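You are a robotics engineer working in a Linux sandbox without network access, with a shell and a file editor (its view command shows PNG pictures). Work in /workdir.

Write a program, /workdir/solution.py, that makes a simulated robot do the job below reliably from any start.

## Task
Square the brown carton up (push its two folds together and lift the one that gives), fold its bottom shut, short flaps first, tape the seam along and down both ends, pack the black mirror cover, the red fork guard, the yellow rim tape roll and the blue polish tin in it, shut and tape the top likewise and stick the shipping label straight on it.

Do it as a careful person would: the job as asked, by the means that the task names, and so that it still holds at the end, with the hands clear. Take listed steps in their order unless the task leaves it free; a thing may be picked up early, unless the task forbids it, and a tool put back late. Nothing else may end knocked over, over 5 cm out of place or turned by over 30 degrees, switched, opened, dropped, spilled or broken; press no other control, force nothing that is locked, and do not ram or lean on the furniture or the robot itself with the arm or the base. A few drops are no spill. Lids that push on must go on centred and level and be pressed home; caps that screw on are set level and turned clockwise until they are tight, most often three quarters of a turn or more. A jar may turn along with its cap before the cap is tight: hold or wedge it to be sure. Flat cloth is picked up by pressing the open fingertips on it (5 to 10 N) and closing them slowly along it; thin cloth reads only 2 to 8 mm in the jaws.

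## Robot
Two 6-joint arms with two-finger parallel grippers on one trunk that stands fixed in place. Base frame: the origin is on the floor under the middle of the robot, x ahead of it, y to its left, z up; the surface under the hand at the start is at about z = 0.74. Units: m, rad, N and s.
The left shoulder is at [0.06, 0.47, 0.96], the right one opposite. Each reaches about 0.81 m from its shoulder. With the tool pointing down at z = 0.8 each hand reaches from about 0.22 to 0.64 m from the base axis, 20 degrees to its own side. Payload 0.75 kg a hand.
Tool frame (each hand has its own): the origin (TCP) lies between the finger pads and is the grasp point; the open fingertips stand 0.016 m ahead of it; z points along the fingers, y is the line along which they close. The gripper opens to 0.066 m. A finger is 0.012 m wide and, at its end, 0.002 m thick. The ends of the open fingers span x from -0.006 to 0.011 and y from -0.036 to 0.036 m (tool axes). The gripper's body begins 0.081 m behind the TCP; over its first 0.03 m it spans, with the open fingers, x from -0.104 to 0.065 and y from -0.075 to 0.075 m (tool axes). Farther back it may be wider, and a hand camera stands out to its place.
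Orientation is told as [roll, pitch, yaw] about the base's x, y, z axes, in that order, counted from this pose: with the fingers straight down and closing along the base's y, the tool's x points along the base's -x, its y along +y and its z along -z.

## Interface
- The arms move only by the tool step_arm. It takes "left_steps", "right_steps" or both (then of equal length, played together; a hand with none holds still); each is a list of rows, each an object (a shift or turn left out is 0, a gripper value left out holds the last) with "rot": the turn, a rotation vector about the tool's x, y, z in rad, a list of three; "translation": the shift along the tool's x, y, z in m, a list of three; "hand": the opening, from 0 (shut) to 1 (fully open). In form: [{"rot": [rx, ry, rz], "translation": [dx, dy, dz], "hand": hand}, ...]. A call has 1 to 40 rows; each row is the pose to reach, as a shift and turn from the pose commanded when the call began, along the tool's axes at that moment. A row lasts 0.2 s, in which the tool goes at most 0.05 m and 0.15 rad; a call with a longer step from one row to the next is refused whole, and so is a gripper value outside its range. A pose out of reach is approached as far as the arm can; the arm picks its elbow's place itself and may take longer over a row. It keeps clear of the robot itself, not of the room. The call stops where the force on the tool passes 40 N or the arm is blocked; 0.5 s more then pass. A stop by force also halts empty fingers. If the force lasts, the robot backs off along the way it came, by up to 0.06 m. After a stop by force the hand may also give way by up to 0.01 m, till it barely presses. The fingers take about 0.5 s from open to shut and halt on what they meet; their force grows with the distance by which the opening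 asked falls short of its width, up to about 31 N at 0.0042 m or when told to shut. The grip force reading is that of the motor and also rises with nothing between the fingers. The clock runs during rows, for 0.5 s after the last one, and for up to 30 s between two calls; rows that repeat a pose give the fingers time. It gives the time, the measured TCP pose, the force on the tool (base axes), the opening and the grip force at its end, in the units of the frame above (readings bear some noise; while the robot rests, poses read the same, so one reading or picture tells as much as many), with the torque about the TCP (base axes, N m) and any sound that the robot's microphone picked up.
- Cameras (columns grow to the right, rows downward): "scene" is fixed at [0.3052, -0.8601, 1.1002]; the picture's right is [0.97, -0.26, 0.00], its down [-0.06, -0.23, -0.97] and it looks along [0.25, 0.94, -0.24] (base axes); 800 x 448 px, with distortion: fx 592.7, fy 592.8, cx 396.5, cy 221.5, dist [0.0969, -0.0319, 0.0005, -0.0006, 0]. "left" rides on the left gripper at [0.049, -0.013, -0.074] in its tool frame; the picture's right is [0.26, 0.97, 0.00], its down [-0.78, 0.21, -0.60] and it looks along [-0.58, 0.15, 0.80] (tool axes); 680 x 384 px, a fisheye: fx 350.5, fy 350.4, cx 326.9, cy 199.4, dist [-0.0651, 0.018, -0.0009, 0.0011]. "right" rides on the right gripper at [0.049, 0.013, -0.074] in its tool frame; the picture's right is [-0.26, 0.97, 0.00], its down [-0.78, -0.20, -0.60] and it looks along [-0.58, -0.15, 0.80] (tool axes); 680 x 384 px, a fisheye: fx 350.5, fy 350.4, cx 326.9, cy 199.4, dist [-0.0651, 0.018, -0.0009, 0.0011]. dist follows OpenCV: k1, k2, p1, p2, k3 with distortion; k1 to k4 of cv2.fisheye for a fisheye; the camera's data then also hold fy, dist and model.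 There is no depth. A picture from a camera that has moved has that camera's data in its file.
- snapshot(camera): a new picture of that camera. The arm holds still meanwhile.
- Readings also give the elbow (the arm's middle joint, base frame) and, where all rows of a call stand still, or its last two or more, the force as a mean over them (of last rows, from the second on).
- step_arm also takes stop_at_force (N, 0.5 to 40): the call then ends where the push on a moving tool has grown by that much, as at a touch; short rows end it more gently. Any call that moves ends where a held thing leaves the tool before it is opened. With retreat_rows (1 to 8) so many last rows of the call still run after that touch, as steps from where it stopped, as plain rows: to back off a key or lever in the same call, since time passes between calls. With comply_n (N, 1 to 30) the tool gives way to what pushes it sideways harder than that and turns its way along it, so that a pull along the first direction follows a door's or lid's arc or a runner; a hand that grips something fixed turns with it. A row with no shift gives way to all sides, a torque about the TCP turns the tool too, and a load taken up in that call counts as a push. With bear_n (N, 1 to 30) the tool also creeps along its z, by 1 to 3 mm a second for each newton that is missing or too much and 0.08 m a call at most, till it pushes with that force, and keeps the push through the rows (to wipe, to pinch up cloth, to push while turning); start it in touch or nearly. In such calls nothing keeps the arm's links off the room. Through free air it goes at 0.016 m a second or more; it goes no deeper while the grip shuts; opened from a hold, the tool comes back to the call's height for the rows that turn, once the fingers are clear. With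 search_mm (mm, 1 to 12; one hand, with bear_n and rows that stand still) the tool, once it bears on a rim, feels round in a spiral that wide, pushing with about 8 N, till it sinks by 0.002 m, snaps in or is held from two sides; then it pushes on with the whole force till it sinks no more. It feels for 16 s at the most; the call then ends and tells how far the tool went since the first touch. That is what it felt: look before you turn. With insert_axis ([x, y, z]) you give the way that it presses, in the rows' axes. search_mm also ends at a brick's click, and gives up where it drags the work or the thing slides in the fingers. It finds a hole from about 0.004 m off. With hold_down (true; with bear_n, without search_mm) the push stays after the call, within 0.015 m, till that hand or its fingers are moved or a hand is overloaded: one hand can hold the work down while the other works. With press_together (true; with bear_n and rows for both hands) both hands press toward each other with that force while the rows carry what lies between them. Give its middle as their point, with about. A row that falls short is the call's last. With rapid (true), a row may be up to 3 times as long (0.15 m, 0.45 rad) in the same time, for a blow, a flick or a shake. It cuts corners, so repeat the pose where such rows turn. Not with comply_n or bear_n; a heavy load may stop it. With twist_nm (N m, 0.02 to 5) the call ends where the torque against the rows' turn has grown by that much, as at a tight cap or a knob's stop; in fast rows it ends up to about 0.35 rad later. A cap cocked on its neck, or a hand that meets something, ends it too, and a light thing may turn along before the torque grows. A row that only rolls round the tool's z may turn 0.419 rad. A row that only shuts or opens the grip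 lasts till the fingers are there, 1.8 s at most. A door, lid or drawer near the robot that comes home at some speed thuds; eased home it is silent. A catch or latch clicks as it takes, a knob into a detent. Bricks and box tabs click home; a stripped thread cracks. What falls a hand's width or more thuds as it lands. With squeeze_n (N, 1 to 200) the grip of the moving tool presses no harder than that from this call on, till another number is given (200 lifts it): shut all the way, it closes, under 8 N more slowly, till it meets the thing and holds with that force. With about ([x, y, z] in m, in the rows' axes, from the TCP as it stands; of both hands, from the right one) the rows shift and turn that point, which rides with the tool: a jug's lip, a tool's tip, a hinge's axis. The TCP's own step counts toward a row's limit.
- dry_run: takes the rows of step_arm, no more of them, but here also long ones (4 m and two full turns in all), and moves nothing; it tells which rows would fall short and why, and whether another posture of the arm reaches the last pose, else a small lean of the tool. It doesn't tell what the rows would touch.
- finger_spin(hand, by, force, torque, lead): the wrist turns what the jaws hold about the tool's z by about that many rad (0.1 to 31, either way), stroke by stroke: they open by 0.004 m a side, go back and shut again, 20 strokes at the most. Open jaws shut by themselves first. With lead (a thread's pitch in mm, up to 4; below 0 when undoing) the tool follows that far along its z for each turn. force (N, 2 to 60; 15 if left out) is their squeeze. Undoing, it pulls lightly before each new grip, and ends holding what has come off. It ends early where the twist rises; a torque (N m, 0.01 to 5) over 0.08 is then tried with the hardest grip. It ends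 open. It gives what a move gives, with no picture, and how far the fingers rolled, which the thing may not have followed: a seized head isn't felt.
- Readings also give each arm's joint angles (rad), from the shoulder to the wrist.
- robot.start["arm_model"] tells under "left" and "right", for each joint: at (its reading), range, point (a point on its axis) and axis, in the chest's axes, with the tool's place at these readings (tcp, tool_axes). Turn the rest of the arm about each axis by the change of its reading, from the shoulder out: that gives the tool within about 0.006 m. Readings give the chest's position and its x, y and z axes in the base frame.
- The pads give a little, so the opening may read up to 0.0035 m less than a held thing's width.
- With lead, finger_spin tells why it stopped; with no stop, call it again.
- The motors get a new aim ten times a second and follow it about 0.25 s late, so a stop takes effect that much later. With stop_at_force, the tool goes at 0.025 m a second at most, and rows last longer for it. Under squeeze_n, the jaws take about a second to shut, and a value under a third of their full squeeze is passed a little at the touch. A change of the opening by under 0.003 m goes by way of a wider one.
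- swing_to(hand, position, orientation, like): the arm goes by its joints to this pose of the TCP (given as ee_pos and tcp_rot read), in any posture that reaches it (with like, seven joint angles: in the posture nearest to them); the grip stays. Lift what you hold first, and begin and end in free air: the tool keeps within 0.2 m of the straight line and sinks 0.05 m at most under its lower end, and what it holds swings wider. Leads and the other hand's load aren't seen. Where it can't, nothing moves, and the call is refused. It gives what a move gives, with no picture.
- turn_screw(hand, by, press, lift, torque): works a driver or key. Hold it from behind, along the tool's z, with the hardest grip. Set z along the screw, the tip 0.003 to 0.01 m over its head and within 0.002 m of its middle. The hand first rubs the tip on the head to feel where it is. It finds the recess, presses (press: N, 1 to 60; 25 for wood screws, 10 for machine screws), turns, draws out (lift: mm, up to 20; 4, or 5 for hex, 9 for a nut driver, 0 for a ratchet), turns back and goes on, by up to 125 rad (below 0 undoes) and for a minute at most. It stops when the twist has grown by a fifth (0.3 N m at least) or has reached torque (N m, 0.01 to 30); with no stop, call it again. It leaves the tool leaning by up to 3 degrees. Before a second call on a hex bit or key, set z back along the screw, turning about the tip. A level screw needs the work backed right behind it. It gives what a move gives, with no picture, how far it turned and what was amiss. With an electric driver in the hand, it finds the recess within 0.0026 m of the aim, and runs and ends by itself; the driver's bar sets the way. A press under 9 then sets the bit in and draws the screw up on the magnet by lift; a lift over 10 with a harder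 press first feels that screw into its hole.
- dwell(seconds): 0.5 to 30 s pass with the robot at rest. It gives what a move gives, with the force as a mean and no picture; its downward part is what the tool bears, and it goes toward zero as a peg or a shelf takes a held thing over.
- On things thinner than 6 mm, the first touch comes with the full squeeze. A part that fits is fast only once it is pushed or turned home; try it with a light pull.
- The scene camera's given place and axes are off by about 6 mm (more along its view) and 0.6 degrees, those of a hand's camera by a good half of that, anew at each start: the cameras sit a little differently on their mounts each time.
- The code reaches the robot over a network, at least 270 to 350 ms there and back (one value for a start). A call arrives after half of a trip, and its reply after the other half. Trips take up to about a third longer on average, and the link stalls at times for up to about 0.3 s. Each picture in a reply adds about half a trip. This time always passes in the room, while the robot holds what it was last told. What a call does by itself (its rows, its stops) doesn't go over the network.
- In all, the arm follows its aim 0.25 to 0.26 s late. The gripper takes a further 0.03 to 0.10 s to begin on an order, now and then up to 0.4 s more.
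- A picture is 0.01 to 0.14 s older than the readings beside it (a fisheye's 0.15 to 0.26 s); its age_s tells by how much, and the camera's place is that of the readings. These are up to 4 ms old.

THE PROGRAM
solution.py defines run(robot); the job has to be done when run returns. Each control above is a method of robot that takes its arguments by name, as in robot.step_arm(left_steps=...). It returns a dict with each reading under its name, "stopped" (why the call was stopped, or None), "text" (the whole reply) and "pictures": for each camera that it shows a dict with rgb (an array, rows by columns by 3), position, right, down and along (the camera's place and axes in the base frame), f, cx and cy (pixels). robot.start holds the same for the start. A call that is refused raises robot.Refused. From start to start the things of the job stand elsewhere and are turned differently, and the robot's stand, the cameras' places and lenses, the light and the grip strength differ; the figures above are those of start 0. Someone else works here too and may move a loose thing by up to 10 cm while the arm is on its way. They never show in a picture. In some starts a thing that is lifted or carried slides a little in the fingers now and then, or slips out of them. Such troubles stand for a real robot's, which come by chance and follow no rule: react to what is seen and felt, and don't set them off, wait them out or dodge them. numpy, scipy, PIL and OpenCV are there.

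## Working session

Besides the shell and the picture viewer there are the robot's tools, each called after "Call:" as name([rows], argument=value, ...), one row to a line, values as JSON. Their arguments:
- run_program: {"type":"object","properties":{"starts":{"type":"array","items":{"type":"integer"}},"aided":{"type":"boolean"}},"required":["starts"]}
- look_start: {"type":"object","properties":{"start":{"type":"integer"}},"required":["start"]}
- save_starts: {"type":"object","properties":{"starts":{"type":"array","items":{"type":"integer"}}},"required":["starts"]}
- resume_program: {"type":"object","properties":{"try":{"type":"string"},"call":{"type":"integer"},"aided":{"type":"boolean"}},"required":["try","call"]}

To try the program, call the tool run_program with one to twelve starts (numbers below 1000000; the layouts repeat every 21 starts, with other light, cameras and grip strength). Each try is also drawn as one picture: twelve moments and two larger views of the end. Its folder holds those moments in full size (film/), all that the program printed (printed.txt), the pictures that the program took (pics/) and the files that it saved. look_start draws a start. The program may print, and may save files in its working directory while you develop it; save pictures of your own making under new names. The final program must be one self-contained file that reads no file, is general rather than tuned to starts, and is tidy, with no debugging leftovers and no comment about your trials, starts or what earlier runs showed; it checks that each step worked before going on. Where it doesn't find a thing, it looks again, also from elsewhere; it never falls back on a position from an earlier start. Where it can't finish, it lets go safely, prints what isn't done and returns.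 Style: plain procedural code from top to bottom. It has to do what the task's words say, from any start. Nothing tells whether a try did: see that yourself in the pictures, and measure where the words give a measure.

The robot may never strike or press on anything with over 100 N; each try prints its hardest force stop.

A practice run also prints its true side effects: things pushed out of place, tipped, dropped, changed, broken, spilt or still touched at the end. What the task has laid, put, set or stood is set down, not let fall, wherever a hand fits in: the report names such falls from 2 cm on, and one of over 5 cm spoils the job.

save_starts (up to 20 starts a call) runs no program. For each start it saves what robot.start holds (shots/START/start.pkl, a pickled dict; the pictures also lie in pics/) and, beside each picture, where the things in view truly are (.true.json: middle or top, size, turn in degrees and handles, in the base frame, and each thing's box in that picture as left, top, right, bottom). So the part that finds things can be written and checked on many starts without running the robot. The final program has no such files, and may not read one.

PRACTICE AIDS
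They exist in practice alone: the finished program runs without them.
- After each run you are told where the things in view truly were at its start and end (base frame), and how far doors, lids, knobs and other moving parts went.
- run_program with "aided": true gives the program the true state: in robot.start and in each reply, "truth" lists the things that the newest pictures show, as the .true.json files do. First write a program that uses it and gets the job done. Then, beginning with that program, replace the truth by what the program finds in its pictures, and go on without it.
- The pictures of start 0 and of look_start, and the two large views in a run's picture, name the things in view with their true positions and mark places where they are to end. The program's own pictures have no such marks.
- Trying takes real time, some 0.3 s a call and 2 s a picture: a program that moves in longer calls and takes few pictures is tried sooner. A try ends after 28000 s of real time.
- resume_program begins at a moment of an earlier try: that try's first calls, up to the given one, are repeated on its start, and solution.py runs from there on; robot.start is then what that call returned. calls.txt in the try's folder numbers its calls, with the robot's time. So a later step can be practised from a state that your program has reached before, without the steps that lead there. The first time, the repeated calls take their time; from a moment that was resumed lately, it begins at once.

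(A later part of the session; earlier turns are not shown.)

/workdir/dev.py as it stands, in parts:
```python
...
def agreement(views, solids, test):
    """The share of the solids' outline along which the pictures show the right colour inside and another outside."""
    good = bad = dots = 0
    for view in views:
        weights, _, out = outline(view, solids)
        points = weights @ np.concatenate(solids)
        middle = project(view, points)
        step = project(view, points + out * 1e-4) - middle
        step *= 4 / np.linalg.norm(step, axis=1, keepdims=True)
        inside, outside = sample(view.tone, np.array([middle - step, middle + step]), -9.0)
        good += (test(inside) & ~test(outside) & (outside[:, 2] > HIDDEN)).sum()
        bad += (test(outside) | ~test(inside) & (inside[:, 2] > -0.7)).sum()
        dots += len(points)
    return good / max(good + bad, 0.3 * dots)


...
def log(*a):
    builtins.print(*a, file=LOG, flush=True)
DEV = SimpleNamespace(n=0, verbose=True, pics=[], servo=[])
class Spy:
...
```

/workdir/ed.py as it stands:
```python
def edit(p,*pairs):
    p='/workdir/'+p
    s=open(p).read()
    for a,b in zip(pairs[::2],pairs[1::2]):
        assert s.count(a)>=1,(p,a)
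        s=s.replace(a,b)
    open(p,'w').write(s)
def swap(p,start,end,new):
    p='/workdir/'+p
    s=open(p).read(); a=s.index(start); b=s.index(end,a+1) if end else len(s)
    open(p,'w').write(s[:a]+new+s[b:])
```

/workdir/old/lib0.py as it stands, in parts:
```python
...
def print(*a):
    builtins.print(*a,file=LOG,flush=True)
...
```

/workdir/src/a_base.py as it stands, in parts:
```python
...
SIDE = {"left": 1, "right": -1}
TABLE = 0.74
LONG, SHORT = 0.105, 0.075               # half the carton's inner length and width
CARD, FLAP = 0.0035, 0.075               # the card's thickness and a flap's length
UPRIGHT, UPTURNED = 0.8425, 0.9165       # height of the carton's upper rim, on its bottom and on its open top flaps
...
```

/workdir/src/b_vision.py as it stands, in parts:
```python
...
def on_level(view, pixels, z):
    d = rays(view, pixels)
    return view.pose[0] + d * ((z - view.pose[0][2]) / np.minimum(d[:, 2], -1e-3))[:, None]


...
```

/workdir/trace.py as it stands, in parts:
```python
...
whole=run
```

View /workdir/tmp/m.png

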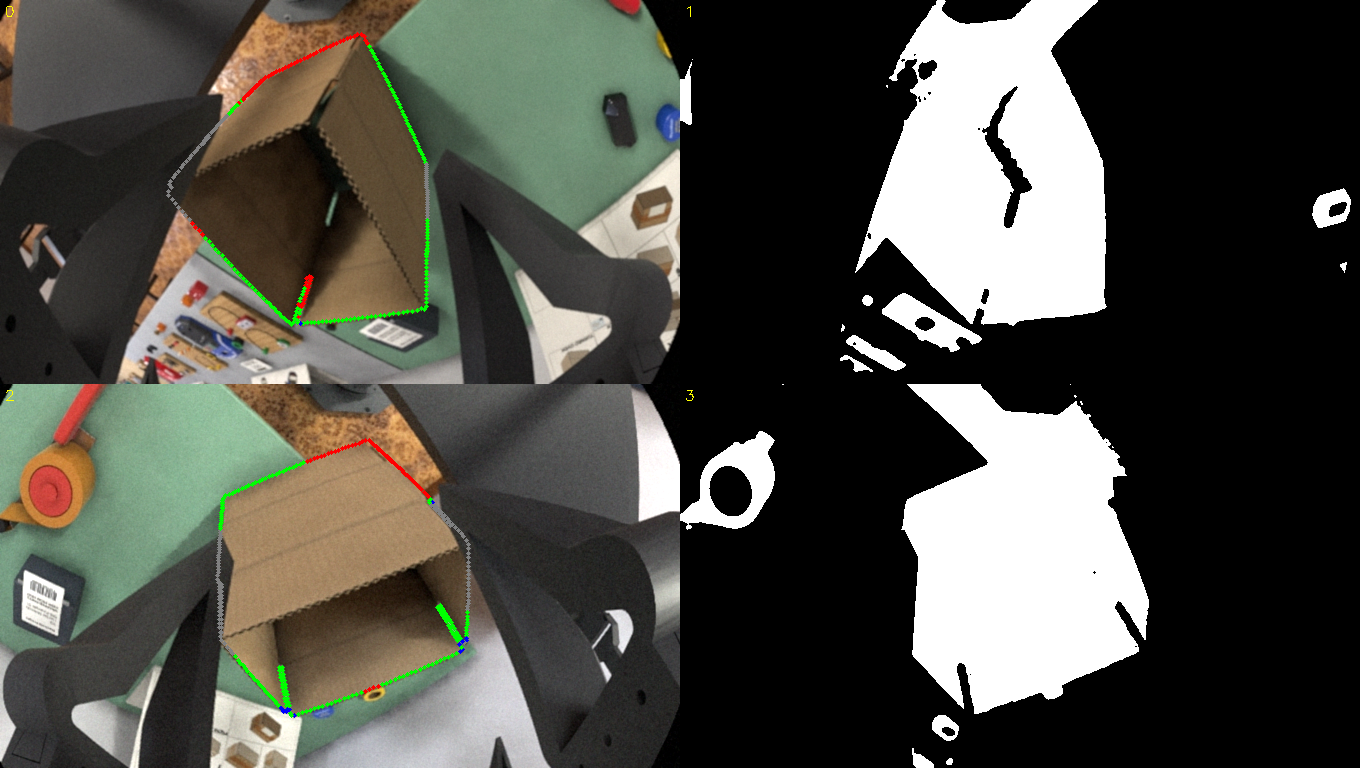

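```bash
cd /workdir; python3 - <<'E'
from ed import *
edit('src/b_vision.py','bad += (test(outside) | ~test(inside)','bad += (test(outside) & (on_level(view, middle + step, TABLE)[:, 0] > NEAR_EDGE) | ~test(inside)')
edit('src/a_base.py','TABLE = 0.74\n','TABLE = 0.74\nNEAR_EDGE = 0.31                         # nearer than this, the card-coloured floor may show instead of the table\n')
E
cat > exp.py <<'E'
def run(robot):
    DEV.last=robot.start; DEV.watch=('corner_pose',)
    whole(Spy(robot))
E
./mk; nproc; for d in runs/059*; do echo $d $(stat -c %y $d/log.txt $d/state_1.pkl | cut -c12-19); done
cat > sm <<'E'
#!/bin/bash
# summary of the runs with this prefix
for d in $(ls -d /workdir/runs/$1*); do echo "== $d $(grep -c . $d/calls.txt) calls"; grep -v "rip\|snap'" $d/log.txt | grep "!!\|False\|= None |" | sed 's/np.float64//g' | cut -c1-${2:-170} | head -${3:-14}; tail -3 $d/printed.txt; done
E
chmod +x sm
```

```text
2
runs/059_start0 23:52:07 23:47:59
runs/059_start11 00:12:12 23:47:54
runs/059_start4 00:12:52 23:47:56
runs/059_start9 23:54:06 23:47:56
Traceback (most recent call last):
  File "<stdin>", line 2, in <module>
  File "/workdir/ed.py", line 5, in edit
    assert s.count(a)>=1,(p,a)
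           ^^^^^^^^^^^^^
AssertionError: ('/workdir/src/b_vision.py', 'bad += (test(outside) | ~test(inside)')
```

Call:
run_program(starts=[0,1,2,3,5,6,9,10], aided=true)

```text
start 0: the program ran to its end; ended at 1181 s after 480 calls; force stops 0; side effects: none; picture: runs/063_start0/film.png
truly, at the start (base frame, m): brown carton middle [0.426, 0.128, 0.742], turned -71.0 degrees; black mirror cover middle [0.632, 0.313, 0.755], turned -8.0 degrees; brown carton inside top [0.384, 0.114, 0.818], turned -71.0 degrees; red fork guard middle [0.435, 0.402, 0.753], turned 23.0 degrees; yellow rim tape roll middle [0.58, 0.471, 0.75], turned -164.0 degrees; blue polish tin middle [0.699, 0.405, 0.754], turned 161.0 degrees; shipping label middle [0.725, -0.276, 0.815], turned -78.0 degrees; brown carton back bottom flap middle [0.391, -0.042, 0.751], turned to 0.0 degrees (shut 90.0, open 0.0); brown carton front bottom flap middle [0.342, 0.099, 0.742], turned to 0.0 degrees (shut 90.0, open 0.0); brown carton right bottom flap middle [0.405, -0.07, 0.744], turned to -0.0 degrees (shut 90.0, open 0.0); brown carton left bottom flap middle [0.336, 0.129, 0.748], turned to 0.0 degrees (shut 90.0, open 0.0); brown carton back wall middle [0.475, -0.013, 0.751], turned to 178.0 degrees (shut 90.0, open 0.0); brown carton right wall middle [0.485, -0.042, 0.744], turned to 2.0 degrees (shut 90.0, open 0.0); brown carton left wall middle [0.416, 0.157, 0.748], turned to 2.0 degrees (shut 90.0, open 0.0); brown carton back top flap middle [0.559, 0.015, 0.751], turned to 0.0 degrees (shut 90.0, open 0.0); brown carton right top flap middle [0.565, -0.014, 0.744], turned to -0.0 degrees (shut 90.0, open 0.0)
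truly, at the end (base frame, m): brown carton middle [0.392, 0.028, 0.792], turned -22.0 degrees; shipping label middle [0.348, -0.074, 0.845], turned -113.0 degrees; red tape gun middle [0.511, -0.353, 0.769], turned 0.0 degrees; red tail lens middle [0.383, -0.665, 0.752], turned -90.0 degrees; brown carton back wall middle [0.339, -0.116, 0.792], turned to 91.5 degrees (shut 90.0, open 0.0); brown carton back top flap middle [0.353, -0.08, 0.843], turned to 90.2 degrees (shut 90.0, open 0.0); brown carton right top flap middle [0.429, -0.07, 0.839], turned to 90.0 degrees (shut 90.0, open 0.0); red tail lamp middle [0.541, -0.654, 0.76], turned -90.0 degrees
truly, parts that move: brown carton back bottom flap turns from 90 (shut) to 0 (open) degrees: 0 at the start, -68.7 to 90.3 on the way, 90 at the end; brown carton front bottom flap turns from 90 (shut) to 0 (open) degrees: 0 at the start, -68.6 to 90.3 on the way, 90 at the end; brown carton right bottom flap turns from 90 (shut) to 0 (open) degrees: -0 at the start, -0 to 141 on the way, 89.7 at the end; brown carton left bottom flap turns from 90 (shut) to 0 (open) degrees: 0 at the start, 0 to 146 on the way, 89.7 at the end; brown carton back wall turns from 90 (shut) to 0 (open) degrees: 178 at the start, 45.1 to 178 on the way, 91.5 at the end; brown carton right wall turns from 90 (shut) to 0 (open) degrees: 2 at the start, 2 to 134.9 on the way, 88.5 at the end; brown carton left wall turns from 90 (shut) to 0 (open) degrees: 2 at the start, 2 to 134.9 on the way, 88.5 at the end; brown carton back top flap turns from 90 (shut) to 0 (open) degrees: 0 at the start, -68.5 to 90.3 on the way, 90.2 at the end

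start 1: the program ran to its end; ended at 615 s after 278 calls; force stops 0; side effects: none; picture: runs/063_start1/film.png
truly, at the start (base frame, m): black mirror cover middle [0.333, 0.345, 0.755], turned 83.0 degrees; brown carton inside top [0.409, 0.143, 0.818], turned -109.0 degrees; red fork guard middle [0.458, 0.377, 0.753], turned 172.0 degrees; yellow rim tape roll middle [0.692, 0.37, 0.75], turned -98.0 degrees; blue polish tin middle [0.594, 0.303, 0.754], turned 123.0 degrees; shipping label middle [0.673, -0.232, 0.815], turned -113.0 degrees; brown carton back bottom flap middle [0.319, 0.015, 0.751], turned to 0.0 degrees (shut 90.0, open 0.0); brown carton back wall middle [0.404, -0.013, 0.751], turned to 178.0 degrees (shut 90.0, open 0.0); brown carton right bottom flap middle [0.314, -0.015, 0.744], turned to -0.0 degrees (shut 90.0, open 0.0); brown carton right wall middle [0.394, -0.042, 0.744], turned to 2.0 degrees (shut 90.0, open 0.0); brown carton back top flap middle [0.488, -0.042, 0.751], turned to 0.0 degrees (shut 90.0, open 0.0); brown carton right top flap middle [0.475, -0.069, 0.744], turned to -0.0 degrees (shut 90.0, open 0.0); brown carton front bottom flap middle [0.367, 0.157, 0.742], turned to 0.0 degrees (shut 90.0, open 0.0); brown carton left bottom flap middle [0.38, 0.184, 0.748], turned to 0.0 degrees (shut 90.0, open 0.0); brown carton left wall middle [0.461, 0.157, 0.748], turned to 2.0 degrees (shut 90.0, open 0.0); brown carton front top flap middle [0.536, 0.1, 0.742], turned to 0.0 degrees (shut 90.0, open 0.0)
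truly, at the end (base frame, m): brown carton middle [0.438, 0.109, 0.866], turned 130.0 degrees; black mirror cover middle [0.333, 0.345, 0.755], turned 83.0 degrees; brown carton inside top [0.379, 0.06, 0.911], turned 130.0 degrees; red fork guard middle [0.458, 0.377, 0.753], turned 172.0 degrees; yellow rim tape roll middle [0.692, 0.37, 0.75], turned -98.0 degrees; blue polish tin middle [0.594, 0.303, 0.754], turned 123.0 degrees; shipping label middle [0.673, -0.232, 0.815], turned -113.0 degrees; red tape gun middle [0.403, -0.446, 0.769], turned 13.0 degrees; brown carton right wall middle [0.308, 0.144, 0.866], turned to 87.4 degrees (shut 90.0, open 0.0); brown carton right bottom flap middle [0.332, 0.114, 0.914], turned to 88.8 degrees (shut 90.0, open 0.0); brown carton front bottom flap middle [0.414, 0.089, 0.94], turned to 53.1 degrees (shut 90.0, open 0.0); red tail lens middle [0.283, -0.665, 0.752], turned -90.0 degrees; brown carton right top flap middle [0.309, 0.144, 0.782], turned to -0.0 degrees (shut 90.0, open 0.0); red tail lamp middle [0.441, -0.654, 0.76], turned -90.0 degrees; brown carton back bottom flap middle [0.339, 0.035, 0.94], turned to 53.2 degrees (shut 90.0, open 0.0); red lamp lead middle [0.375, -0.708, 0.761]
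truly, parts that move: brown carton back bottom flap turns from 90 (shut) to 0 (open) degrees: 0 at the start, -68 to 90.3 on the way, 53.2 at the end; brown carton back wall turns from 90 (shut) to 0 (open) degrees: 178 at the start, 45.4 to 178 on the way, 92.6 at the end; brown carton right bottom flap turns from 90 (shut) to 0 (open) degrees: -0 at the start, -0 to 140.9 on the way, 88.8 at the end; brown carton right wall turns from 90 (shut) to 0 (open) degrees: 2 at the start, 2 to 134.6 on the way, 87.4 at the end; brown carton back top flap turns from 90 (shut) to 0 (open) degrees: 0 at the start, -0.6 to 0.5 on the way, 0.4 at the end; brown carton right top flap turns from 90 (shut) to 0 (open) degrees: -0 at the start, -0 to -0 on the way, -0 at the end; brown carton front bottom flap turns from 90 (shut) to 0 (open) degrees: 0 at the start, -68 to 90.3 on the way, 53.1 at the end; brown carton left bottom flap turns from 90 (shut) to 0 (open) degrees: 0 at the start, 0 to 146.8 on the way, 88.9 at the end
Stopped: the tape does not lie along the seam and down both ends. Not done: taping the bottom, packing, folding the top, taping the top, labelling.

start 2: the program ran to its end; ended at 660 s after 298 calls; force stops 0; side effects: none; picture: runs/063_start2/film.png
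truly, at the start (base frame, m): brown carton middle [0.448, 0.077, 0.742], turned -78.0 degrees; black mirror cover middle [0.278, 0.262, 0.755], turned -98.0 degrees; brown carton inside top [0.404, 0.068, 0.818], turned -78.0 degrees; red fork guard middle [0.436, 0.275, 0.753], turned 139.0 degrees; yellow rim tape roll middle [0.631, 0.225, 0.75], turned 159.0 degrees; blue polish tin middle [0.566, 0.493, 0.754], turned -73.0 degrees; shipping label middle [0.68, -0.219, 0.815], turned -107.0 degrees; brown carton back bottom flap middle [0.391, -0.088, 0.751], turned to 0.0 degrees (shut 90.0, open 0.0); brown carton front bottom flap middle [0.361, 0.059, 0.742], turned to 0.0 degrees (shut 90.0, open 0.0); brown carton left bottom flap middle [0.359, 0.089, 0.748], turned to 0.0 degrees (shut 90.0, open 0.0); brown carton right bottom flap middle [0.4, -0.116, 0.744], turned to -0.0 degrees (shut 90.0, open 0.0); brown carton back wall middle [0.478, -0.07, 0.751], turned to 178.0 degrees (shut 90.0, open 0.0); brown carton left wall middle [0.442, 0.106, 0.748], turned to 2.0 degrees (shut 90.0, open 0.0); brown carton right wall middle [0.484, -0.1, 0.744], turned to 2.0 degrees (shut 90.0, open 0.0); brown carton left top flap middle [0.525, 0.123, 0.748], turned to 0.0 degrees (shut 90.0, open 0.0); brown carton back top flap middle [0.565, -0.052, 0.751], turned to 0.0 degrees (shut 90.0, open 0.0)
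truly, at the end (base frame, m): brown carton middle [0.391, 0.053, 0.792], turned -21.0 degrees; black mirror cover middle [0.278, 0.262, 0.755], turned -98.0 degrees; brown carton inside top [0.363, -0.018, 0.748], turned -21.0 degrees; red fork guard middle [0.322, -0.006, 0.76], turned 68.0 degrees; yellow rim tape roll middle [0.631, 0.225, 0.75], turned 159.0 degrees; blue polish tin middle [0.566, 0.493, 0.754], turned -73.0 degrees; shipping label middle [0.68, -0.219, 0.815], turned -107.0 degrees; red tape gun middle [0.432, -0.296, 0.769], turned 5.0 degrees; brown carton back top flap middle [0.331, -0.114, 0.873], turned to -37.4 degrees (shut 90.0, open 0.0); red tail lens middle [0.283, -0.665, 0.752], turned -90.0 degrees; red tail lamp middle [0.441, -0.654, 0.76], turned -90.0 degrees; brown carton front top flap middle [0.399, 0.075, 0.873], turned to -37.4 degrees (shut 90.0, open 0.0); red lamp lead middle [0.375, -0.708, 0.761]; brown carton back wall middle [0.34, -0.092, 0.792], turned to 92.2 degrees (shut 90.0, open 0.0); brown carton right top flap middle [0.465, -0.058, 0.877], turned to 0.0 degrees (shut 90.0, open 0.0); lead board middle [0.467, -0.692, 0.749], turned -90.0 degrees
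truly, parts that move: brown carton back bottom flap turns from 90 (shut) to 0 (open) degrees: 0 at the start, -68.5 to 90.3 on the way, 90 at the end; brown carton front bottom flap turns from 90 (shut) to 0 (open) degrees: 0 at the start, -69 to 90.3 on the way, 90.2 at the end; brown carton left bottom flap turns from 90 (shut) to 0 (open) degrees: 0 at the start, 0 to 148.5 on the way, 89.9 at the end; brown carton right bottom flap turns from 90 (shut) to 0 (open) degrees: -0 at the start, -0 to 141.6 on the way, 89.9 at the end; brown carton back wall turns from 90 (shut) to 0 (open) degrees: 178 at the start, 45 to 178 on the way, 92.2 at the end; brown carton left wall turns from 90 (shut) to 0 (open) degrees: 2 at the start, 2 to 135 on the way, 87.8 at the end; brown carton right wall turns from 90 (shut) to 0 (open) degrees: 2 at the start, 2 to 135 on the way, 87.8 at the end; brown carton left top flap turns from 90 (shut) to 0 (open) degrees: 0 at the start, 0 to 0 on the way, 0 at the end
Stopped: the fork guard was not found. Not done: packing, folding the top, taping the top, labelling.

start 3: the program ran to its end; ended at 1059 s after 472 calls; force stops 0; side effects: none; picture: runs/063_start3/film.png
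truly, at the start (base frame, m): brown carton middle [0.38, 0.145, 0.742], turned -90.0 degrees; black mirror cover middle [0.309, 0.455, 0.755], turned -99.0 degrees; brown carton inside top [0.335, 0.145, 0.818], turned -90.0 degrees; red fork guard middle [0.476, 0.427, 0.753], turned 81.0 degrees; yellow rim tape roll middle [0.571, 0.298, 0.75], turned 113.0 degrees; blue polish tin middle [0.444, 0.308, 0.754], turned 96.0 degrees; shipping label middle [0.535, -0.185, 0.815], turned -90.0 degrees; brown carton back bottom flap middle [0.291, -0.005, 0.751], turned to 0.0 degrees (shut 90.0, open 0.0); brown carton right bottom flap middle [0.295, -0.035, 0.744], turned to -0.0 degrees (shut 90.0, open 0.0); brown carton back wall middle [0.38, -0.005, 0.751], turned to 178.0 degrees (shut 90.0, open 0.0); brown carton right wall middle [0.38, -0.035, 0.744], turned to 2.0 degrees (shut 90.0, open 0.0); brown carton front bottom flap middle [0.291, 0.145, 0.742], turned to 0.0 degrees (shut 90.0, open 0.0); brown carton left bottom flap middle [0.295, 0.175, 0.748], turned to 0.0 degrees (shut 90.0, open 0.0); brown carton back top flap middle [0.469, -0.005, 0.751], turned to 0.0 degrees (shut 90.0, open 0.0); brown carton right top flap middle [0.465, -0.035, 0.744], turned to -0.0 degrees (shut 90.0, open 0.0); brown carton left wall middle [0.38, 0.175, 0.748], turned to 2.0 degrees (shut 90.0, open 0.0)
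truly, at the end (base frame, m): brown carton middle [0.388, 0.044, 0.792], turned -23.0 degrees; shipping label middle [0.535, -0.185, 0.815], turned -90.0 degrees; red tape gun middle [0.366, -0.272, 0.769], turned 9.0 degrees; red tail lamp middle [0.391, -0.604, 0.76], turned -90.0 degrees; red tail lens middle [0.233, -0.615, 0.752], turned -90.0 degrees; red lamp lead middle [0.325, -0.658, 0.761]; lead board middle [0.417, -0.642, 0.749], turned -90.0 degrees; green lamp lead middle [0.454, -0.658, 0.761]; green indicator lamp middle [0.521, -0.604, 0.76], turned -90.0 degrees; red plug middle [0.391, -0.709, 0.764], turned -90.0 degrees; brown carton back wall middle [0.334, -0.1, 0.792], turned to 92.6 degrees (shut 90.0, open 0.0); orange indicator lens middle [0.233, -0.715, 0.754], turned -90.0 degrees; brown carton back top flap middle [0.349, -0.065, 0.843], turned to 90.1 degrees (shut 90.0, open 0.0); brown carton right top flap middle [0.424, -0.056, 0.839], turned to 90.1 degrees (shut 90.0, open 0.0); label feeder middle [0.561, -0.185, 0.777], turned -90.0 degrees
truly, parts that move: brown carton back bottom flap turns from 90 (shut) to 0 (open) degrees: 0 at the start, -68.8 to 90.3 on the way, 90 at the end; brown carton right bottom flap turns from 90 (shut) to 0 (open) degrees: -0 at the start, -0 to 141.7 on the way, 89.7 at the end; brown carton back wall turns from 90 (shut) to 0 (open) degrees: 178 at the start, 45.8 to 178 on the way, 92.6 at the end; brown carton right wall turns from 90 (shut) to 0 (open) degrees: 2 at the start, 2 to 134.2 on the way, 87.4 at the end; brown carton front bottom flap turns from 90 (shut) to 0 (open) degrees: 0 at the start, -68.4 to 90.3 on the way, 90 at the end; brown carton left bottom flap turns from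 90 (shut) to 0 (open) degrees: 0 at the start, 0 to 147.2 on the way, 89.7 at the end; brown carton back top flap turns from 90 (shut) to 0 (open) degrees: 0 at the start, -68.8 to 90.3 on the way, 90.1 at the end; brown carton right top flap turns from 90 (shut) to 0 (open) degrees: -0 at the start, -0 to 148.2 on the way, 90.1 at the end
Stopped: the label was not found. Not done: labelling.

start 5: the program ran to its end; ended at 757 s after 311 calls; force stops 0; side effects: none; picture: runs/063_start5/film.png
truly, at the start (base frame, m): brown carton middle [0.314, 0.093, 0.742], turned -91.0 degrees; black mirror cover middle [0.288, 0.297, 0.755], turned -59.0 degrees; brown carton inside top [0.27, 0.094, 0.818], turned -91.0 degrees; red fork guard middle [0.497, 0.375, 0.753], turned 151.0 degrees; yellow rim tape roll middle [0.523, 0.058, 0.75], turned -84.0 degrees; blue polish tin middle [0.463, 0.49, 0.754], turned 11.0 degrees; shipping label middle [0.56, -0.274, 0.815], turned -100.0 degrees; brown carton left wall middle [0.315, 0.123, 0.748], turned to 2.0 degrees (shut 90.0, open 0.0); brown carton left top flap middle [0.4, 0.122, 0.748], turned to 0.0 degrees (shut 90.0, open 0.0); brown carton back wall middle [0.312, -0.057, 0.751], turned to 178.0 degrees (shut 90.0, open 0.0); brown carton back bottom flap middle [0.223, -0.056, 0.751], turned to 0.0 degrees (shut 90.0, open 0.0); brown carton right wall middle [0.311, -0.087, 0.744], turned to 2.0 degrees (shut 90.0, open 0.0); brown carton right bottom flap middle [0.226, -0.086, 0.744], turned to -0.0 degrees (shut 90.0, open 0.0); brown carton left bottom flap middle [0.23, 0.124, 0.748], turned to 0.0 degrees (shut 90.0, open 0.0); brown carton back top flap middle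 [0.401, -0.058, 0.751], turned to 0.0 degrees (shut 90.0, open 0.0); brown carton front top flap middle [0.403, 0.091, 0.742], turned to 0.0 degrees (shut 90.0, open 0.0)
truly, at the end (base frame, m): brown carton middle [0.389, 0.028, 0.866], turned 154.0 degrees; black mirror cover middle [0.288, 0.297, 0.755], turned -59.0 degrees; brown carton inside top [0.355, -0.041, 0.911], turned 154.0 degrees; red fork guard middle [0.497, 0.375, 0.753], turned 151.0 degrees; yellow rim tape roll middle [0.523, 0.058, 0.75], turned -84.0 degrees; blue polish tin middle [0.463, 0.49, 0.754], turned 11.0 degrees; shipping label middle [0.56, -0.274, 0.815], turned -100.0 degrees; red tape gun middle [0.361, -0.297, 0.769], turned 13.0 degrees; brown carton back wall middle [0.316, -0.108, 0.866], turned to 92.2 degrees (shut 90.0, open 0.0); brown carton back bottom flap middle [0.333, -0.073, 0.917], turned to 90.2 degrees (shut 90.0, open 0.0); red tail lamp middle [0.391, -0.654, 0.76], turned -90.0 degrees; red tail lens middle [0.233, -0.665, 0.752], turned -90.0 degrees; brown carton left bottom flap middle [0.415, -0.069, 0.913], turned to 90.0 degrees (shut 90.0, open 0.0); red lamp lead middle [0.324, -0.708, 0.761]; brown carton left wall middle [0.448, -0.087, 0.866], turned to 87.8 degrees (shut 90.0, open 0.0); brown carton back top flap middle [0.317, -0.106, 0.778], turned to 2.0 degrees (shut 90.0, open 0.0)
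truly, parts that move: brown carton left wall turns from 90 (shut) to 0 (open) degrees: 2 at the start, 2 to 134.7 on the way, 87.8 at the end; brown carton left top flap turns from 90 (shut) to 0 (open) degrees: 0 at the start, 0 to 0 on the way, 0 at the end; brown carton back wall turns from 90 (shut) to 0 (open) degrees: 178 at the start, 45.3 to 178 on the way, 92.2 at the end; brown carton back bottom flap turns from 90 (shut) to 0 (open) degrees: 0 at the start, -68.7 to 90.3 on the way, 90.2 at the end; brown carton right wall turns from 90 (shut) to 0 (open) degrees: 2 at the start, 2 to 134.7 on the way, 87.8 at the end; brown carton right bottom flap turns from 90 (shut) to 0 (open) degrees: -0 at the start, -0 to 142 on the way, 90 at the end; brown carton left bottom flap turns from 90 (shut) to 0 (open) degrees: 0 at the start, 0 to 148 on the way, 90 at the end; brown carton back top flap turns from 90 (shut) to 0 (open) degrees: 0 at the start, -0.6 to 2.5 on the way, 2 at the end
Stopped: the tape does not lie along the seam and down both ends. Not done: taping the bottom, packing, folding the top, taping the top, labelling.

start 6: the program ran to its end; ended at 1061 s after 438 calls; force stops 0; side effects: none; picture: runs/063_start6/film.png
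truly, at the start (base frame, m): brown carton middle [0.447, 0.105, 0.742], turned -88.0 degrees; black mirror cover middle [0.383, 0.372, 0.755], turned 114.0 degrees; brown carton inside top [0.402, 0.103, 0.818], turned -88.0 degrees; red fork guard middle [0.524, 0.421, 0.753], turned 157.0 degrees; yellow rim tape roll middle [0.654, 0.414, 0.75], turned 48.0 degrees; blue polish tin middle [0.567, 0.31, 0.754], turned 28.0 degrees; shipping label middle [0.673, -0.23, 0.815], turned -87.0 degrees; brown carton back bottom flap middle [0.363, -0.048, 0.751], turned to 0.0 degrees (shut 90.0, open 0.0); brown carton right bottom flap middle [0.368, -0.078, 0.744], turned to -0.0 degrees (shut 90.0, open 0.0); brown carton front bottom flap middle [0.358, 0.102, 0.742], turned to 0.0 degrees (shut 90.0, open 0.0); brown carton back wall middle [0.452, -0.045, 0.751], turned to 178.0 degrees (shut 90.0, open 0.0); brown carton left bottom flap middle [0.361, 0.132, 0.748], turned to 0.0 degrees (shut 90.0, open 0.0); brown carton right wall middle [0.453, -0.075, 0.744], turned to 2.0 degrees (shut 90.0, open 0.0); brown carton left wall middle [0.446, 0.135, 0.748], turned to 2.0 degrees (shut 90.0, open 0.0); brown carton back top flap middle [0.541, -0.042, 0.751], turned to 0.0 degrees (shut 90.0, open 0.0); brown carton right top flap middle [0.538, -0.072, 0.744], turned to -0.0 degrees (shut 90.0, open 0.0)
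truly, at the end (base frame, m): brown carton middle [0.397, 0.035, 0.792], turned -23.0 degrees; shipping label middle [0.352, -0.066, 0.845], turned -114.0 degrees; red tape gun middle [0.45, -0.293, 0.769], turned -6.0 degrees; red tail lens middle [0.283, -0.665, 0.752], turned -90.0 degrees; red lamp lead middle [0.375, -0.708, 0.761]; brown carton back wall middle [0.339, -0.107, 0.792], turned to 91.3 degrees (shut 90.0, open 0.0); brown carton back top flap middle [0.354, -0.072, 0.843], turned to 90.3 degrees (shut 90.0, open 0.0); lead board middle [0.467, -0.692, 0.749], turned -90.0 degrees; brown carton right top flap middle [0.431, -0.064, 0.839], turned to 90.1 degrees (shut 90.0, open 0.0); orange indicator lens middle [0.283, -0.765, 0.754], turned -90.0 degrees
truly, parts that move: brown carton back bottom flap turns from 90 (shut) to 0 (open) degrees: 0 at the start, -69 to 90.3 on the way, 90 at the end; brown carton right bottom flap turns from 90 (shut) to 0 (open) degrees: -0 at the start, -0 to 141.7 on the way, 89.7 at the end; brown carton front bottom flap turns from 90 (shut) to 0 (open) degrees: 0 at the start, -68.8 to 90.3 on the way, 90 at the end; brown carton back wall turns from 90 (shut) to 0 (open) degrees: 178 at the start, 45.4 to 178 on the way, 91.3 at the end; brown carton left bottom flap turns from 90 (shut) to 0 (open) degrees: 0 at the start, 0 to 148.5 on the way, 89.7 at the end; brown carton right wall turns from 90 (shut) to 0 (open) degrees: 2 at the start, 2 to 134.6 on the way, 88.7 at the end; brown carton left wall turns from 90 (shut) to 0 (open) degrees: 2 at the start, 2 to 134.6 on the way, 88.7 at the end; brown carton back top flap turns from 90 (shut) to 0 (open) degrees: 0 at the start, -68.6 to 90.3 on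 the way, 90.3 at the end

start 9: the program ran to its end; ended at 689 s after 297 calls; force stops 0; side effects: none; picture: runs/063_start9/film.png
truly, at the start (base frame, m): black mirror cover middle [0.297, 0.239, 0.755], turned 155.0 degrees; brown carton inside top [0.44, 0.128, 0.818], turned -102.0 degrees; red fork guard middle [0.406, 0.431, 0.753], turned -61.0 degrees; yellow rim tape roll middle [0.465, 0.293, 0.75], turned 30.0 degrees; blue polish tin middle [0.556, 0.283, 0.754], turned 104.0 degrees; shipping label middle [0.621, -0.235, 0.815], turned -85.0 degrees; brown carton left bottom flap middle [0.406, 0.165, 0.748], turned to 0.0 degrees (shut 90.0, open 0.0); brown carton back bottom flap middle [0.366, -0.01, 0.751], turned to 0.0 degrees (shut 90.0, open 0.0); brown carton front bottom flap middle [0.396, 0.137, 0.742], turned to 0.0 degrees (shut 90.0, open 0.0); brown carton left wall middle [0.489, 0.148, 0.748], turned to 2.0 degrees (shut 90.0, open 0.0); brown carton back wall middle [0.453, -0.028, 0.751], turned to 178.0 degrees (shut 90.0, open 0.0); brown carton left top flap middle [0.573, 0.13, 0.748], turned to 0.0 degrees (shut 90.0, open 0.0); brown carton back top flap middle [0.54, -0.047, 0.751], turned to 0.0 degrees (shut 90.0, open 0.0); red tape gun middle [0.382, -0.307, 0.769], turned 25.0 degrees; brown carton front top flap middle [0.57, 0.1, 0.742], turned to 0.0 degrees (shut 90.0, open 0.0)
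truly, at the end (base frame, m): brown carton middle [0.392, 0.043, 0.866], turned 156.0 degrees; black mirror cover middle [0.297, 0.239, 0.755], turned 155.0 degrees; brown carton inside top [0.361, -0.028, 0.911], turned 156.0 degrees; red fork guard middle [0.406, 0.431, 0.753], turned -61.0 degrees; yellow rim tape roll middle [0.498, 0.355, 0.75], turned 32.0 degrees; blue polish tin middle [0.556, 0.283, 0.754], turned 104.0 degrees; shipping label middle [0.621, -0.235, 0.815], turned -85.0 degrees; red tape gun middle [0.389, -0.303, 0.769], turned 25.0 degrees; brown carton back wall middle [0.325, -0.095, 0.866], turned to 92.5 degrees (shut 90.0, open 0.0); red tail lamp middle [0.391, -0.654, 0.76], turned -90.0 degrees; red tail lens middle [0.233, -0.665, 0.752], turned -90.0 degrees; brown carton back bottom flap middle [0.34, -0.06, 0.917], turned to 90.3 degrees (shut 90.0, open 0.0); red lamp lead middle [0.325, -0.708, 0.761]; brown carton left bottom flap middle [0.422, -0.053, 0.913], turned to 90.0 degrees (shut 90.0, open 0.0); lead board middle [0.417, -0.692, 0.749], turned -90.0 degrees; brown carton back top flap middle [0.325, -0.094, 0.778], turned to 2.0 degrees (shut 90.0, open 0.0)
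truly, parts that move: brown carton left bottom flap turns from 90 (shut) to 0 (open) degrees: 0 at the start, 0 to 148.3 on the way, 90 at the end; brown carton back bottom flap turns from 90 (shut) to 0 (open) degrees: 0 at the start, -68.7 to 90.3 on the way, 90.3 at the end; brown carton front bottom flap turns from 90 (shut) to 0 (open) degrees: 0 at the start, -68.7 to 90.3 on the way, 90.3 at the end; brown carton left wall turns from 90 (shut) to 0 (open) degrees: 2 at the start, 2 to 135 on the way, 87.5 at the end; brown carton back wall turns from 90 (shut) to 0 (open) degrees: 178 at the start, 45 to 178 on the way, 92.5 at the end; brown carton left top flap turns from 90 (shut) to 0 (open) degrees: 0 at the start, 0 to 0 on the way, 0 at the end; brown carton back top flap turns from 90 (shut) to 0 (open) degrees: 0 at the start, -1 to 2 on the way, 2 at the end; brown carton front top flap turns from 90 (shut) to 0 (open) degrees: 0 at the start, -0.8 to 1.9 on the way, -0.7 at the end
Stopped: the tape does not lie along the seam and down both ends. Not done: taping the bottom, packing, folding the top, taping the top, labelling.

start 10: the program ran to its end; ended at 163 s after 105 calls; force stops 0; side effects: none; picture: runs/063_start10/film.png
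truly, at the start (base frame, m): brown carton middle [0.28, 0.09, 0.742], turned -92.0 degrees; black mirror cover middle [0.605, 0.302, 0.755], turned 92.0 degrees; brown carton inside top [0.236, 0.091, 0.818], turned -92.0 degrees; red fork guard middle [0.392, 0.352, 0.753], turned 111.0 degrees; yellow rim tape roll middle [0.509, 0.228, 0.75], turned 40.0 degrees; blue polish tin middle [0.557, 0.44, 0.754], turned -116.0 degrees; shipping label middle [0.561, -0.272, 0.815], turned -87.0 degrees; brown carton left top flap middle [0.366, 0.118, 0.748], turned to 0.0 degrees (shut 90.0, open 0.0); brown carton left wall middle [0.281, 0.12, 0.748], turned to 2.0 degrees (shut 90.0, open 0.0); brown carton back wall middle [0.276, -0.06, 0.751], turned to 178.0 degrees (shut 90.0, open 0.0); brown carton back top flap middle [0.364, -0.063, 0.751], turned to 0.0 degrees (shut 90.0, open 0.0); brown carton front top flap middle [0.369, 0.087, 0.742], turned to 0.0 degrees (shut 90.0, open 0.0); brown carton back bottom flap middle [0.187, -0.057, 0.751], turned to 0.0 degrees (shut 90.0, open 0.0); brown carton left bottom flap middle [0.196, 0.123, 0.748], turned to 0.0 degrees (shut 90.0, open 0.0); brown carton front bottom flap middle [0.191, 0.093, 0.742], turned to 0.0 degrees (shut 90.0, open 0.0); red tape gun middle [0.356, -0.287, 0.769], turned 7.0 degrees
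truly, at the end (base frame, m): brown carton middle [0.279, 0.072, 0.742], turned -91.0 degrees; black mirror cover middle [0.605, 0.302, 0.755], turned 92.0 degrees; brown carton inside top [0.234, 0.072, 0.819], turned -91.0 degrees; red fork guard middle [0.392, 0.352, 0.753], turned 111.0 degrees; yellow rim tape roll middle [0.509, 0.228, 0.75], turned 40.0 degrees; blue polish tin middle [0.557, 0.44, 0.754], turned -116.0 degrees; shipping label middle [0.561, -0.272, 0.815], turned -87.0 degrees; red tape gun middle [0.356, -0.287, 0.769], turned 7.0 degrees; red tail lamp middle [0.391, -0.654, 0.76], turned -90.0 degrees; red tail lens middle [0.233, -0.665, 0.752], turned -90.0 degrees; red lamp lead middle [0.325, -0.708, 0.761]; lead board middle [0.417, -0.692, 0.749], turned -90.0 degrees; label feeder middle [0.587, -0.27, 0.777], turned -87.0 degrees; green indicator lamp middle [0.521, -0.654, 0.76], turned -90.0 degrees; green lamp lead middle [0.454, -0.708, 0.761]; brown carton left wall middle [0.279, 0.102, 0.748], turned to 2.0 degrees (shut 90.0, open 0.0)
truly, parts that move: brown carton left top flap turns from 90 (shut) to 0 (open) degrees: 0 at the start, 0 to 0 on the way, 0 at the end; brown carton left wall turns from 90 (shut) to 0 (open) degrees: 2 at the start, 2 to 2 on the way, 2 at the end; brown carton back wall turns from 90 (shut) to 0 (open) degrees: 178 at the start, 178 to 178 on the way, 178 at the end; brown carton back top flap turns from 90 (shut) to 0 (open) degrees: 0 at the start, 0 to 0.1 on the way, 0.1 at the end; brown carton front top flap turns from 90 (shut) to 0 (open) degrees: 0 at the start, 0 to 0.4 on the way, 0.4 at the end; brown carton back bottom flap turns from 90 (shut) to 0 (open) degrees: 0 at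 the start, 0 to 0.7 on the way, 0.7 at the end; brown carton left bottom flap turns from 90 (shut) to 0 (open) degrees: 0 at the start, 0 to 0.8 on the way, 0.8 at the end; brown carton front bottom flap turns from 90 (shut) to 0 (open) degrees: 0 at the start, -0.5 to 0 on the way, -0.5 at the end
Stopped: the carton could not be opened and stood up. Not done: squaring up, folding the bottom, taping the bottom, packing, folding the top, taping the top, labelling.
```

```bash
cd /workdir; ./sm 063
```

```text
== /workdir/runs/063_start0 480 calls
  < #196 is_taped = False 
== /workdir/runs/063_start1 278 calls
   !! #152 ['right hand out of reach, approached as far as the arm can: row 2 (row 2: joint 4 at its end (1 is at the shoulder); short by 0.016 m and 0.122 rad)']
      ~ #152 False R e[0 0 0] F[-5 -3 -5]
   !! #155 ['right hand out of reach, approached as far as the arm can: row 3 (row 3: joint 4 at its end (1 is at the shoulder); short by 0.012 m and 0.035 rad)']
      ~ #155 False R e[0 0 0] F[ 5  2 -2]
  < #165 is_taped = False 
   !! #179 ['right hand out of reach, approached as far as the arm can: row 1 (row 1: joint 6 at its end (1 is at the shoulder); short by 0.012 m and 0.105 rad)']
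      ~ #179 False R e[0 0 0] F[ 0  1 -7]
   !! #183 ['right hand out of reach, approached as far as the arm can: row 7 (row 7: joint 6 at its end (1 is at the shoulder); short by 0.029 m and 0.035 rad)']
      ~ #183 False R e[0 0 0] F[-5 -2 -6]
   !! #185 ['right hand out of reach, approached as far as the arm can: row 10 (row 10: joint 6 at its end (1 is at the shoulder); short by 0.011 m and 0.017 rad)']
      ~ #185 False R e[0 0 0] F[ 1 -1 -2]
   !! #187 ['right hand out of reach, approached as far as the arm can: row 1 (row 1: joint 6 at its end (1 is at the shoulder); short by 0.018 m and 0.035 rad)']
      ~ #187 False R e[0 0 0] F[-1 -1  1]
  < #192 is_taped = False 
Stopped: the tape does not lie along the seam and down both ends. Not done: taping the bottom, packing, folding the top, taping the top, labelling.
== /workdir/runs/063_start10 105 calls
   !! #41 ["right hand out of reach, approached as far as the arm can: row 6 (row 6: the arm would meet the robot's body; short by 0.005 m and 0.0 rad)"]
      ~ #41 False L e[0 0 0] F[-5  8 18] R e[0 0 0] F[1 1 1]
  < #46 push_folds = False 
Stopped: the carton could not be opened and stood up. Not done: squaring up, folding the bottom, taping the bottom, packing, folding the top, taping the top, labelling.
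== /workdir/runs/063_start2 298 calls
Stopped: the fork guard was not found. Not done: packing, folding the top, taping the top, labelling.
== /workdir/runs/063_start3 472 calls
    < #247 still_there = False 
    < #254 still_there = False 
    < #261 still_there = False 
   !! #310 ['stopped in row 6 (left hand): the held thing left the tool; the commanded pose is now the measured one']
      ~ #310 False L e[0 0 0] F[-2  0  0]
   !! #393 ['stopped in row 10 (right hand): the held thing left the tool; the commanded pose is now the measured one']
      ~ #393 False R e[0 0 0] F[1 1 2]
Stopped: the label was not found. Not done: labelling.
== /workdir/runs/063_start5 311 calls
  < #184 is_taped = False 
  < #225 is_taped = False 
  < #266 is_taped = False 
  < #307 is_taped = False 
Stopped: the tape does not lie along the seam and down both ends. Not done: taping the bottom, packing, folding the top, taping the top, labelling.
== /workdir/runs/063_start6 438 calls
== /workdir/runs/063_start9 297 calls
      ~ #164 False R e[0 0 0] F[6 5 4]
    < #180 shows_tape = False 
  < #180 is_taped = False 
      ~ #205 False R e[0 0 0] F[6 4 3]
    < #221 shows_tape = False 
  < #221 is_taped = False 
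   !! #230 ['stopped in row 3 (right hand): the held thing left the tool; the commanded pose is now the measured one']
      ~ #230 False R e[0 0 0] F[-1  0  2]
   !! #240 ['right hand out of reach, approached as far as the arm can: row 23 (row 23: joint 4 at its end (1 is at the shoulder); short by 0.006 m and 0.07 rad)']
      ~ #240 False R e[0 0 0] F[ 5  4 -3]
   !! #244 ['right hand out of reach, approached as far as the arm can: row 5 (row 5: joint 4 at its end (1 is at the shoulder); short by 0.031 m and 0.017 rad)']
      ~ #244 False R e[0 0 0] F[-1  1 -4]
    < #252 shows_tape = False 
  < #252 is_taped = False 
Stopped: the tape does not lie along the seam and down both ends. Not done: taping the bottom, packing, folding the top, taping the top, labelling.
```

```bash
cd /workdir; grep -n "bad +=" src/b_vision.py; cat > fl <<'E'
#!/bin/bash
# ./fl RUN FROM TO [WIDTH]: filtered log lines between call numbers
python3 - "$@" <<'P'
import sys,re,glob
d=sorted(glob.glob('/workdir/runs/%s'%sys.argv[1]))[-1]; a,b=int(sys.argv[2]),int(sys.argv[3]); w=int(sys.argv[4]) if len(sys.argv)>4 else 170; n=0
for l in open(d+'/log.txt'):
    m=re.search(r'#(\d+)',l); n=int(m[1]) if m else n
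    if a<=n<=b and not re.search(r"fit_shape|'heard: (rip(, )?)+'\]",l): print(re.sub(r'np.float64| +(?= )','',l.rstrip())[:w])
P
E
chmod +x fl; ./fl 063_start1 135 195; echo; ./fl 063_start10 35 66
```

```text
 < #138 agreement = 0.858
 < #138 find_standing = box([ 0.37 -0.028] a154.7 sk-2.1 fl[82 88 52 51]) | BBF 53, BTF 0, BW 92, carton [0.408 0.038 0.866] y154.0 t90, FBF 53, LBF 89, LW 87, RBF 88, RT
< #138 fold_flaps = box([ 0.37 -0.028] a154.7 sk-2.1 fl[82 88 52 51])
> #138 t0 tape_seam
 > #138 t0 take_gun
 < #141 seek = gun([ 0.434 -0.349] a12.8) | cover [0.333 0.345 0.755] y83.0 t0, tin [0.594 0.303 0.754] y123.0 t0, guard [0.458 0.377 0.753] y172.0 t0, gun [ 0.431 -0.354
 < #144 still_there = True
 #147 roller d-208 n-234 z-118 el42.9 tilt51.2 box[ 0.374 -0.031]/154
 < #148 take_gun = gun([ 0.434 -0.349] a12.8)
 > #148 t367 lay_tape
 !! #152 ['right hand out of reach, approached as far as the arm can: row 2 (row 2: joint 4 at its end (1 is at the shoulder); short by 0.016 m and 0.122 rad)']
 ~ #152 False R e[0 0 0] F[-5 -3 -5]
 #152 roller d-205 n-240 z-104 el43.1 tilt51.0 box[ 0.376 -0.031]/155
 ~ #154 True R e[5 2 7] F[-1 0 -8]
 #154 roller d-221 n-241 z-3 el42.5 tilt52.1 box[ 0.369 -0.026]/155
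 !! #155 ['right hand out of reach, approached as far as the arm can: row 3 (row 3: joint 4 at its end (1 is at the shoulder); short by 0.012 m and 0.035 rad)']
 ~ #155 False R e[0 0 0] F[ 5 2 -2]
 #155 roller d-218 n-316 z14 el42.3 tilt52.2 box[ 0.369 -0.026]/155
 < #155 lay_tape = None
 ~ #156 True R e[ 4 4 12] F[ 0 0 -2]
 #156 roller d-230 n-221 z-104 el42.5 tilt64.3 box[ 0.369 -0.026]/155
 ~ #158 True R e[7 0 9] F[1 0 0]
 ~ #160 True R e[ 4 -1 11] F[ 0 -1 -2]
 < #160 return_gun = None
 < #165 agreement = 0.878
 < #165 find_standing = box([0.37 0. ] a147.1 sk-2.6 fl[90 91 68 51]) | BBF 53, BTF 0, BW 92, carton [0.417 0.06 0.866] y147.0 t90, FBF 53, LBF 88, LW 87, RBF 88, RTF 0, 
 < #165 is_taped = False
 > #165 t0 take_gun
 < #168 seek = gun([ 0.451 -0.352] a14.9) | cover [0.333 0.345 0.755] y83.0 t0, tin [0.594 0.303 0.754] y123.0 t0, guard [0.458 0.377 0.753] y172.0 t0, gun [ 0.448 -0.357
 < #171 still_there = True
 #174 roller d-259 n-198 z-109 el42.2 tilt52.5 box[ 0.375 -0.004]/147
 < #175 take_gun = gun([ 0.451 -0.352] a14.9)
 > #175 t421 lay_tape
 !! #179 ['right hand out of reach, approached as far as the arm can: row 1 (row 1: joint 6 at its end (1 is at the shoulder); short by 0.012 m and 0.105 rad)']
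 ~ #179 False R e[0 0 0] F[ 0 1 -7]
 #179 roller d-261 n-197 z-104 el42.1 tilt52.9 box[ 0.375 -0.004]/147
 ~ #181 True R e[ 4 -1 14] F[ 0 0 -8]
 #181 roller d-277 n-196 z5 el41.9 tilt55.1 box[0.369 0.003]/147
 #182 roller d-274 n-400 z40 el41.9 tilt55.3 box[0.369 0.003]/147
 < #182 lay_tape = None
 !! #183 ['right hand out of reach, approached as far as the arm can: row 7 (row 7: joint 6 at its end (1 is at the shoulder); short by 0.029 m and 0.035 rad)']
 ~ #183 False R e[0 0 0] F[-5 -2 -6]
 #183 roller d-271 n-232 z16 el42.0 tilt63.4 box[0.369 0.003]/147
 !! #185 ['right hand out of reach, approached as far as the arm can: row 10 (row 10: joint 6 at its end (1 is at the shoulder); short by 0.011 m and 0.017 rad)']
 ~ #185 False R e[0 0 0] F[ 1 -1 -2]
 #185 roller d-277 n-216 z-58 el42.0 tilt63.9 box[0.369 0.003]/147
 !! #187 ['right hand out of reach, approached as far as the arm can: row 1 (row 1: joint 6 at its end (1 is at the shoulder); short by 0.018 m and 0.035 rad)']
 ~ #187 False R e[0 0 0] F[-1 -1 1]
 < #187 return_gun = None
 < #192 agreement = 0.934
 < #192 find_standing = box([0.371 0.026] a140.5 sk-2.4 fl[90 86 81 52]) | BBF 53, BTF 0, BW 92, carton [0.425 0.08 0.866] y140.0 t90, FBF 53, LBF 88, LW 87, RBF 88, RTF 
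 < #192 is_taped = False
 > #192 t0 take_gun

 < #35 fit_arms = [ 0.281 0.015 88.496]
< #35 calibrate = [ 0.281 0.015 88.496] | carton [0.28 0.09 0.742] y-92.0 t0, LTF 0, LW 2
< #35 choose_places = ([ 0.36 0.02 90. ], [ 0.362 -0.02 158. ])
> #35 t63 square_up
 < #40 agreement = 0.906
 < #40 fit_lying = [ 0.284 0.017 89.465 1.485] | BBF 0, BW 178, carton [0.28 0.09 0.742] y-92.0 t0, FBF 0, LBF 0, LTF 0, LW 2, RBF 0, RTF 0, RW 2
 !! #41 ["right hand out of reach, approached as far as the arm can: row 6 (row 6: the arm would meet the robot's body; short by 0.005 m and 0.0 rad)"]
 ~ #41 False L e[0 0 0] F[-5 8 18] R e[0 0 0] F[1 1 1]
 ~ #45 True L e[ -3 -12 3] F[ 0 -2 1] R e[-1 10 4] F[ 0 -2 -4]
 < #45 give = 0.021
 < #46 push_folds = False
 < #53 agreement = 0.754
 < #53 fit_lying = [ 0.307 -0.002 90.23 1.728] | BBF 0, BTF 0, BW 178, carton [0.279 0.072 0.742] y-91.0 t0, FBF 0, FTF 0, LBF 0, LTF 0, LW 2
 < #53 find_lying = [ 0.307 -0.002 90.23 2. ] | BBF 0, BTF 0, BW 178, carton [0.279 0.072 0.742] y-91.0 t0, FBF 0, FTF 0, LBF 0, LTF 0, LW 2
 < #58 agreement = 0.838
 < #58 fit_lying = [ 0.285 -0.001 90.979 1.34 ] | BTF 0, BW 178, carton [0.279 0.072 0.742] y-91.0 t0, LBF 0, LTF 0, LW 2, RBF 0, RTF 0, RW 2
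 < #65 agreement = 0.714
 < #65 fit_lying = [ 0.304 -0.002 90.177 1.873] | BBF 0, BW 178, carton [0.279 0.072 0.742] y-91.0 t0, FBF 0, LBF 0, LTF 0, LW 2, RTF 0, RW 2
 < #65 find_lying = [ 0.304 -0.002 90.177 2. ] | BBF 0, BW 178, carton [0.279 0.072 0.742] y-91.0 t0, FBF 0, LBF 0, LTF 0, LW 2, RTF 0, RW 2
```

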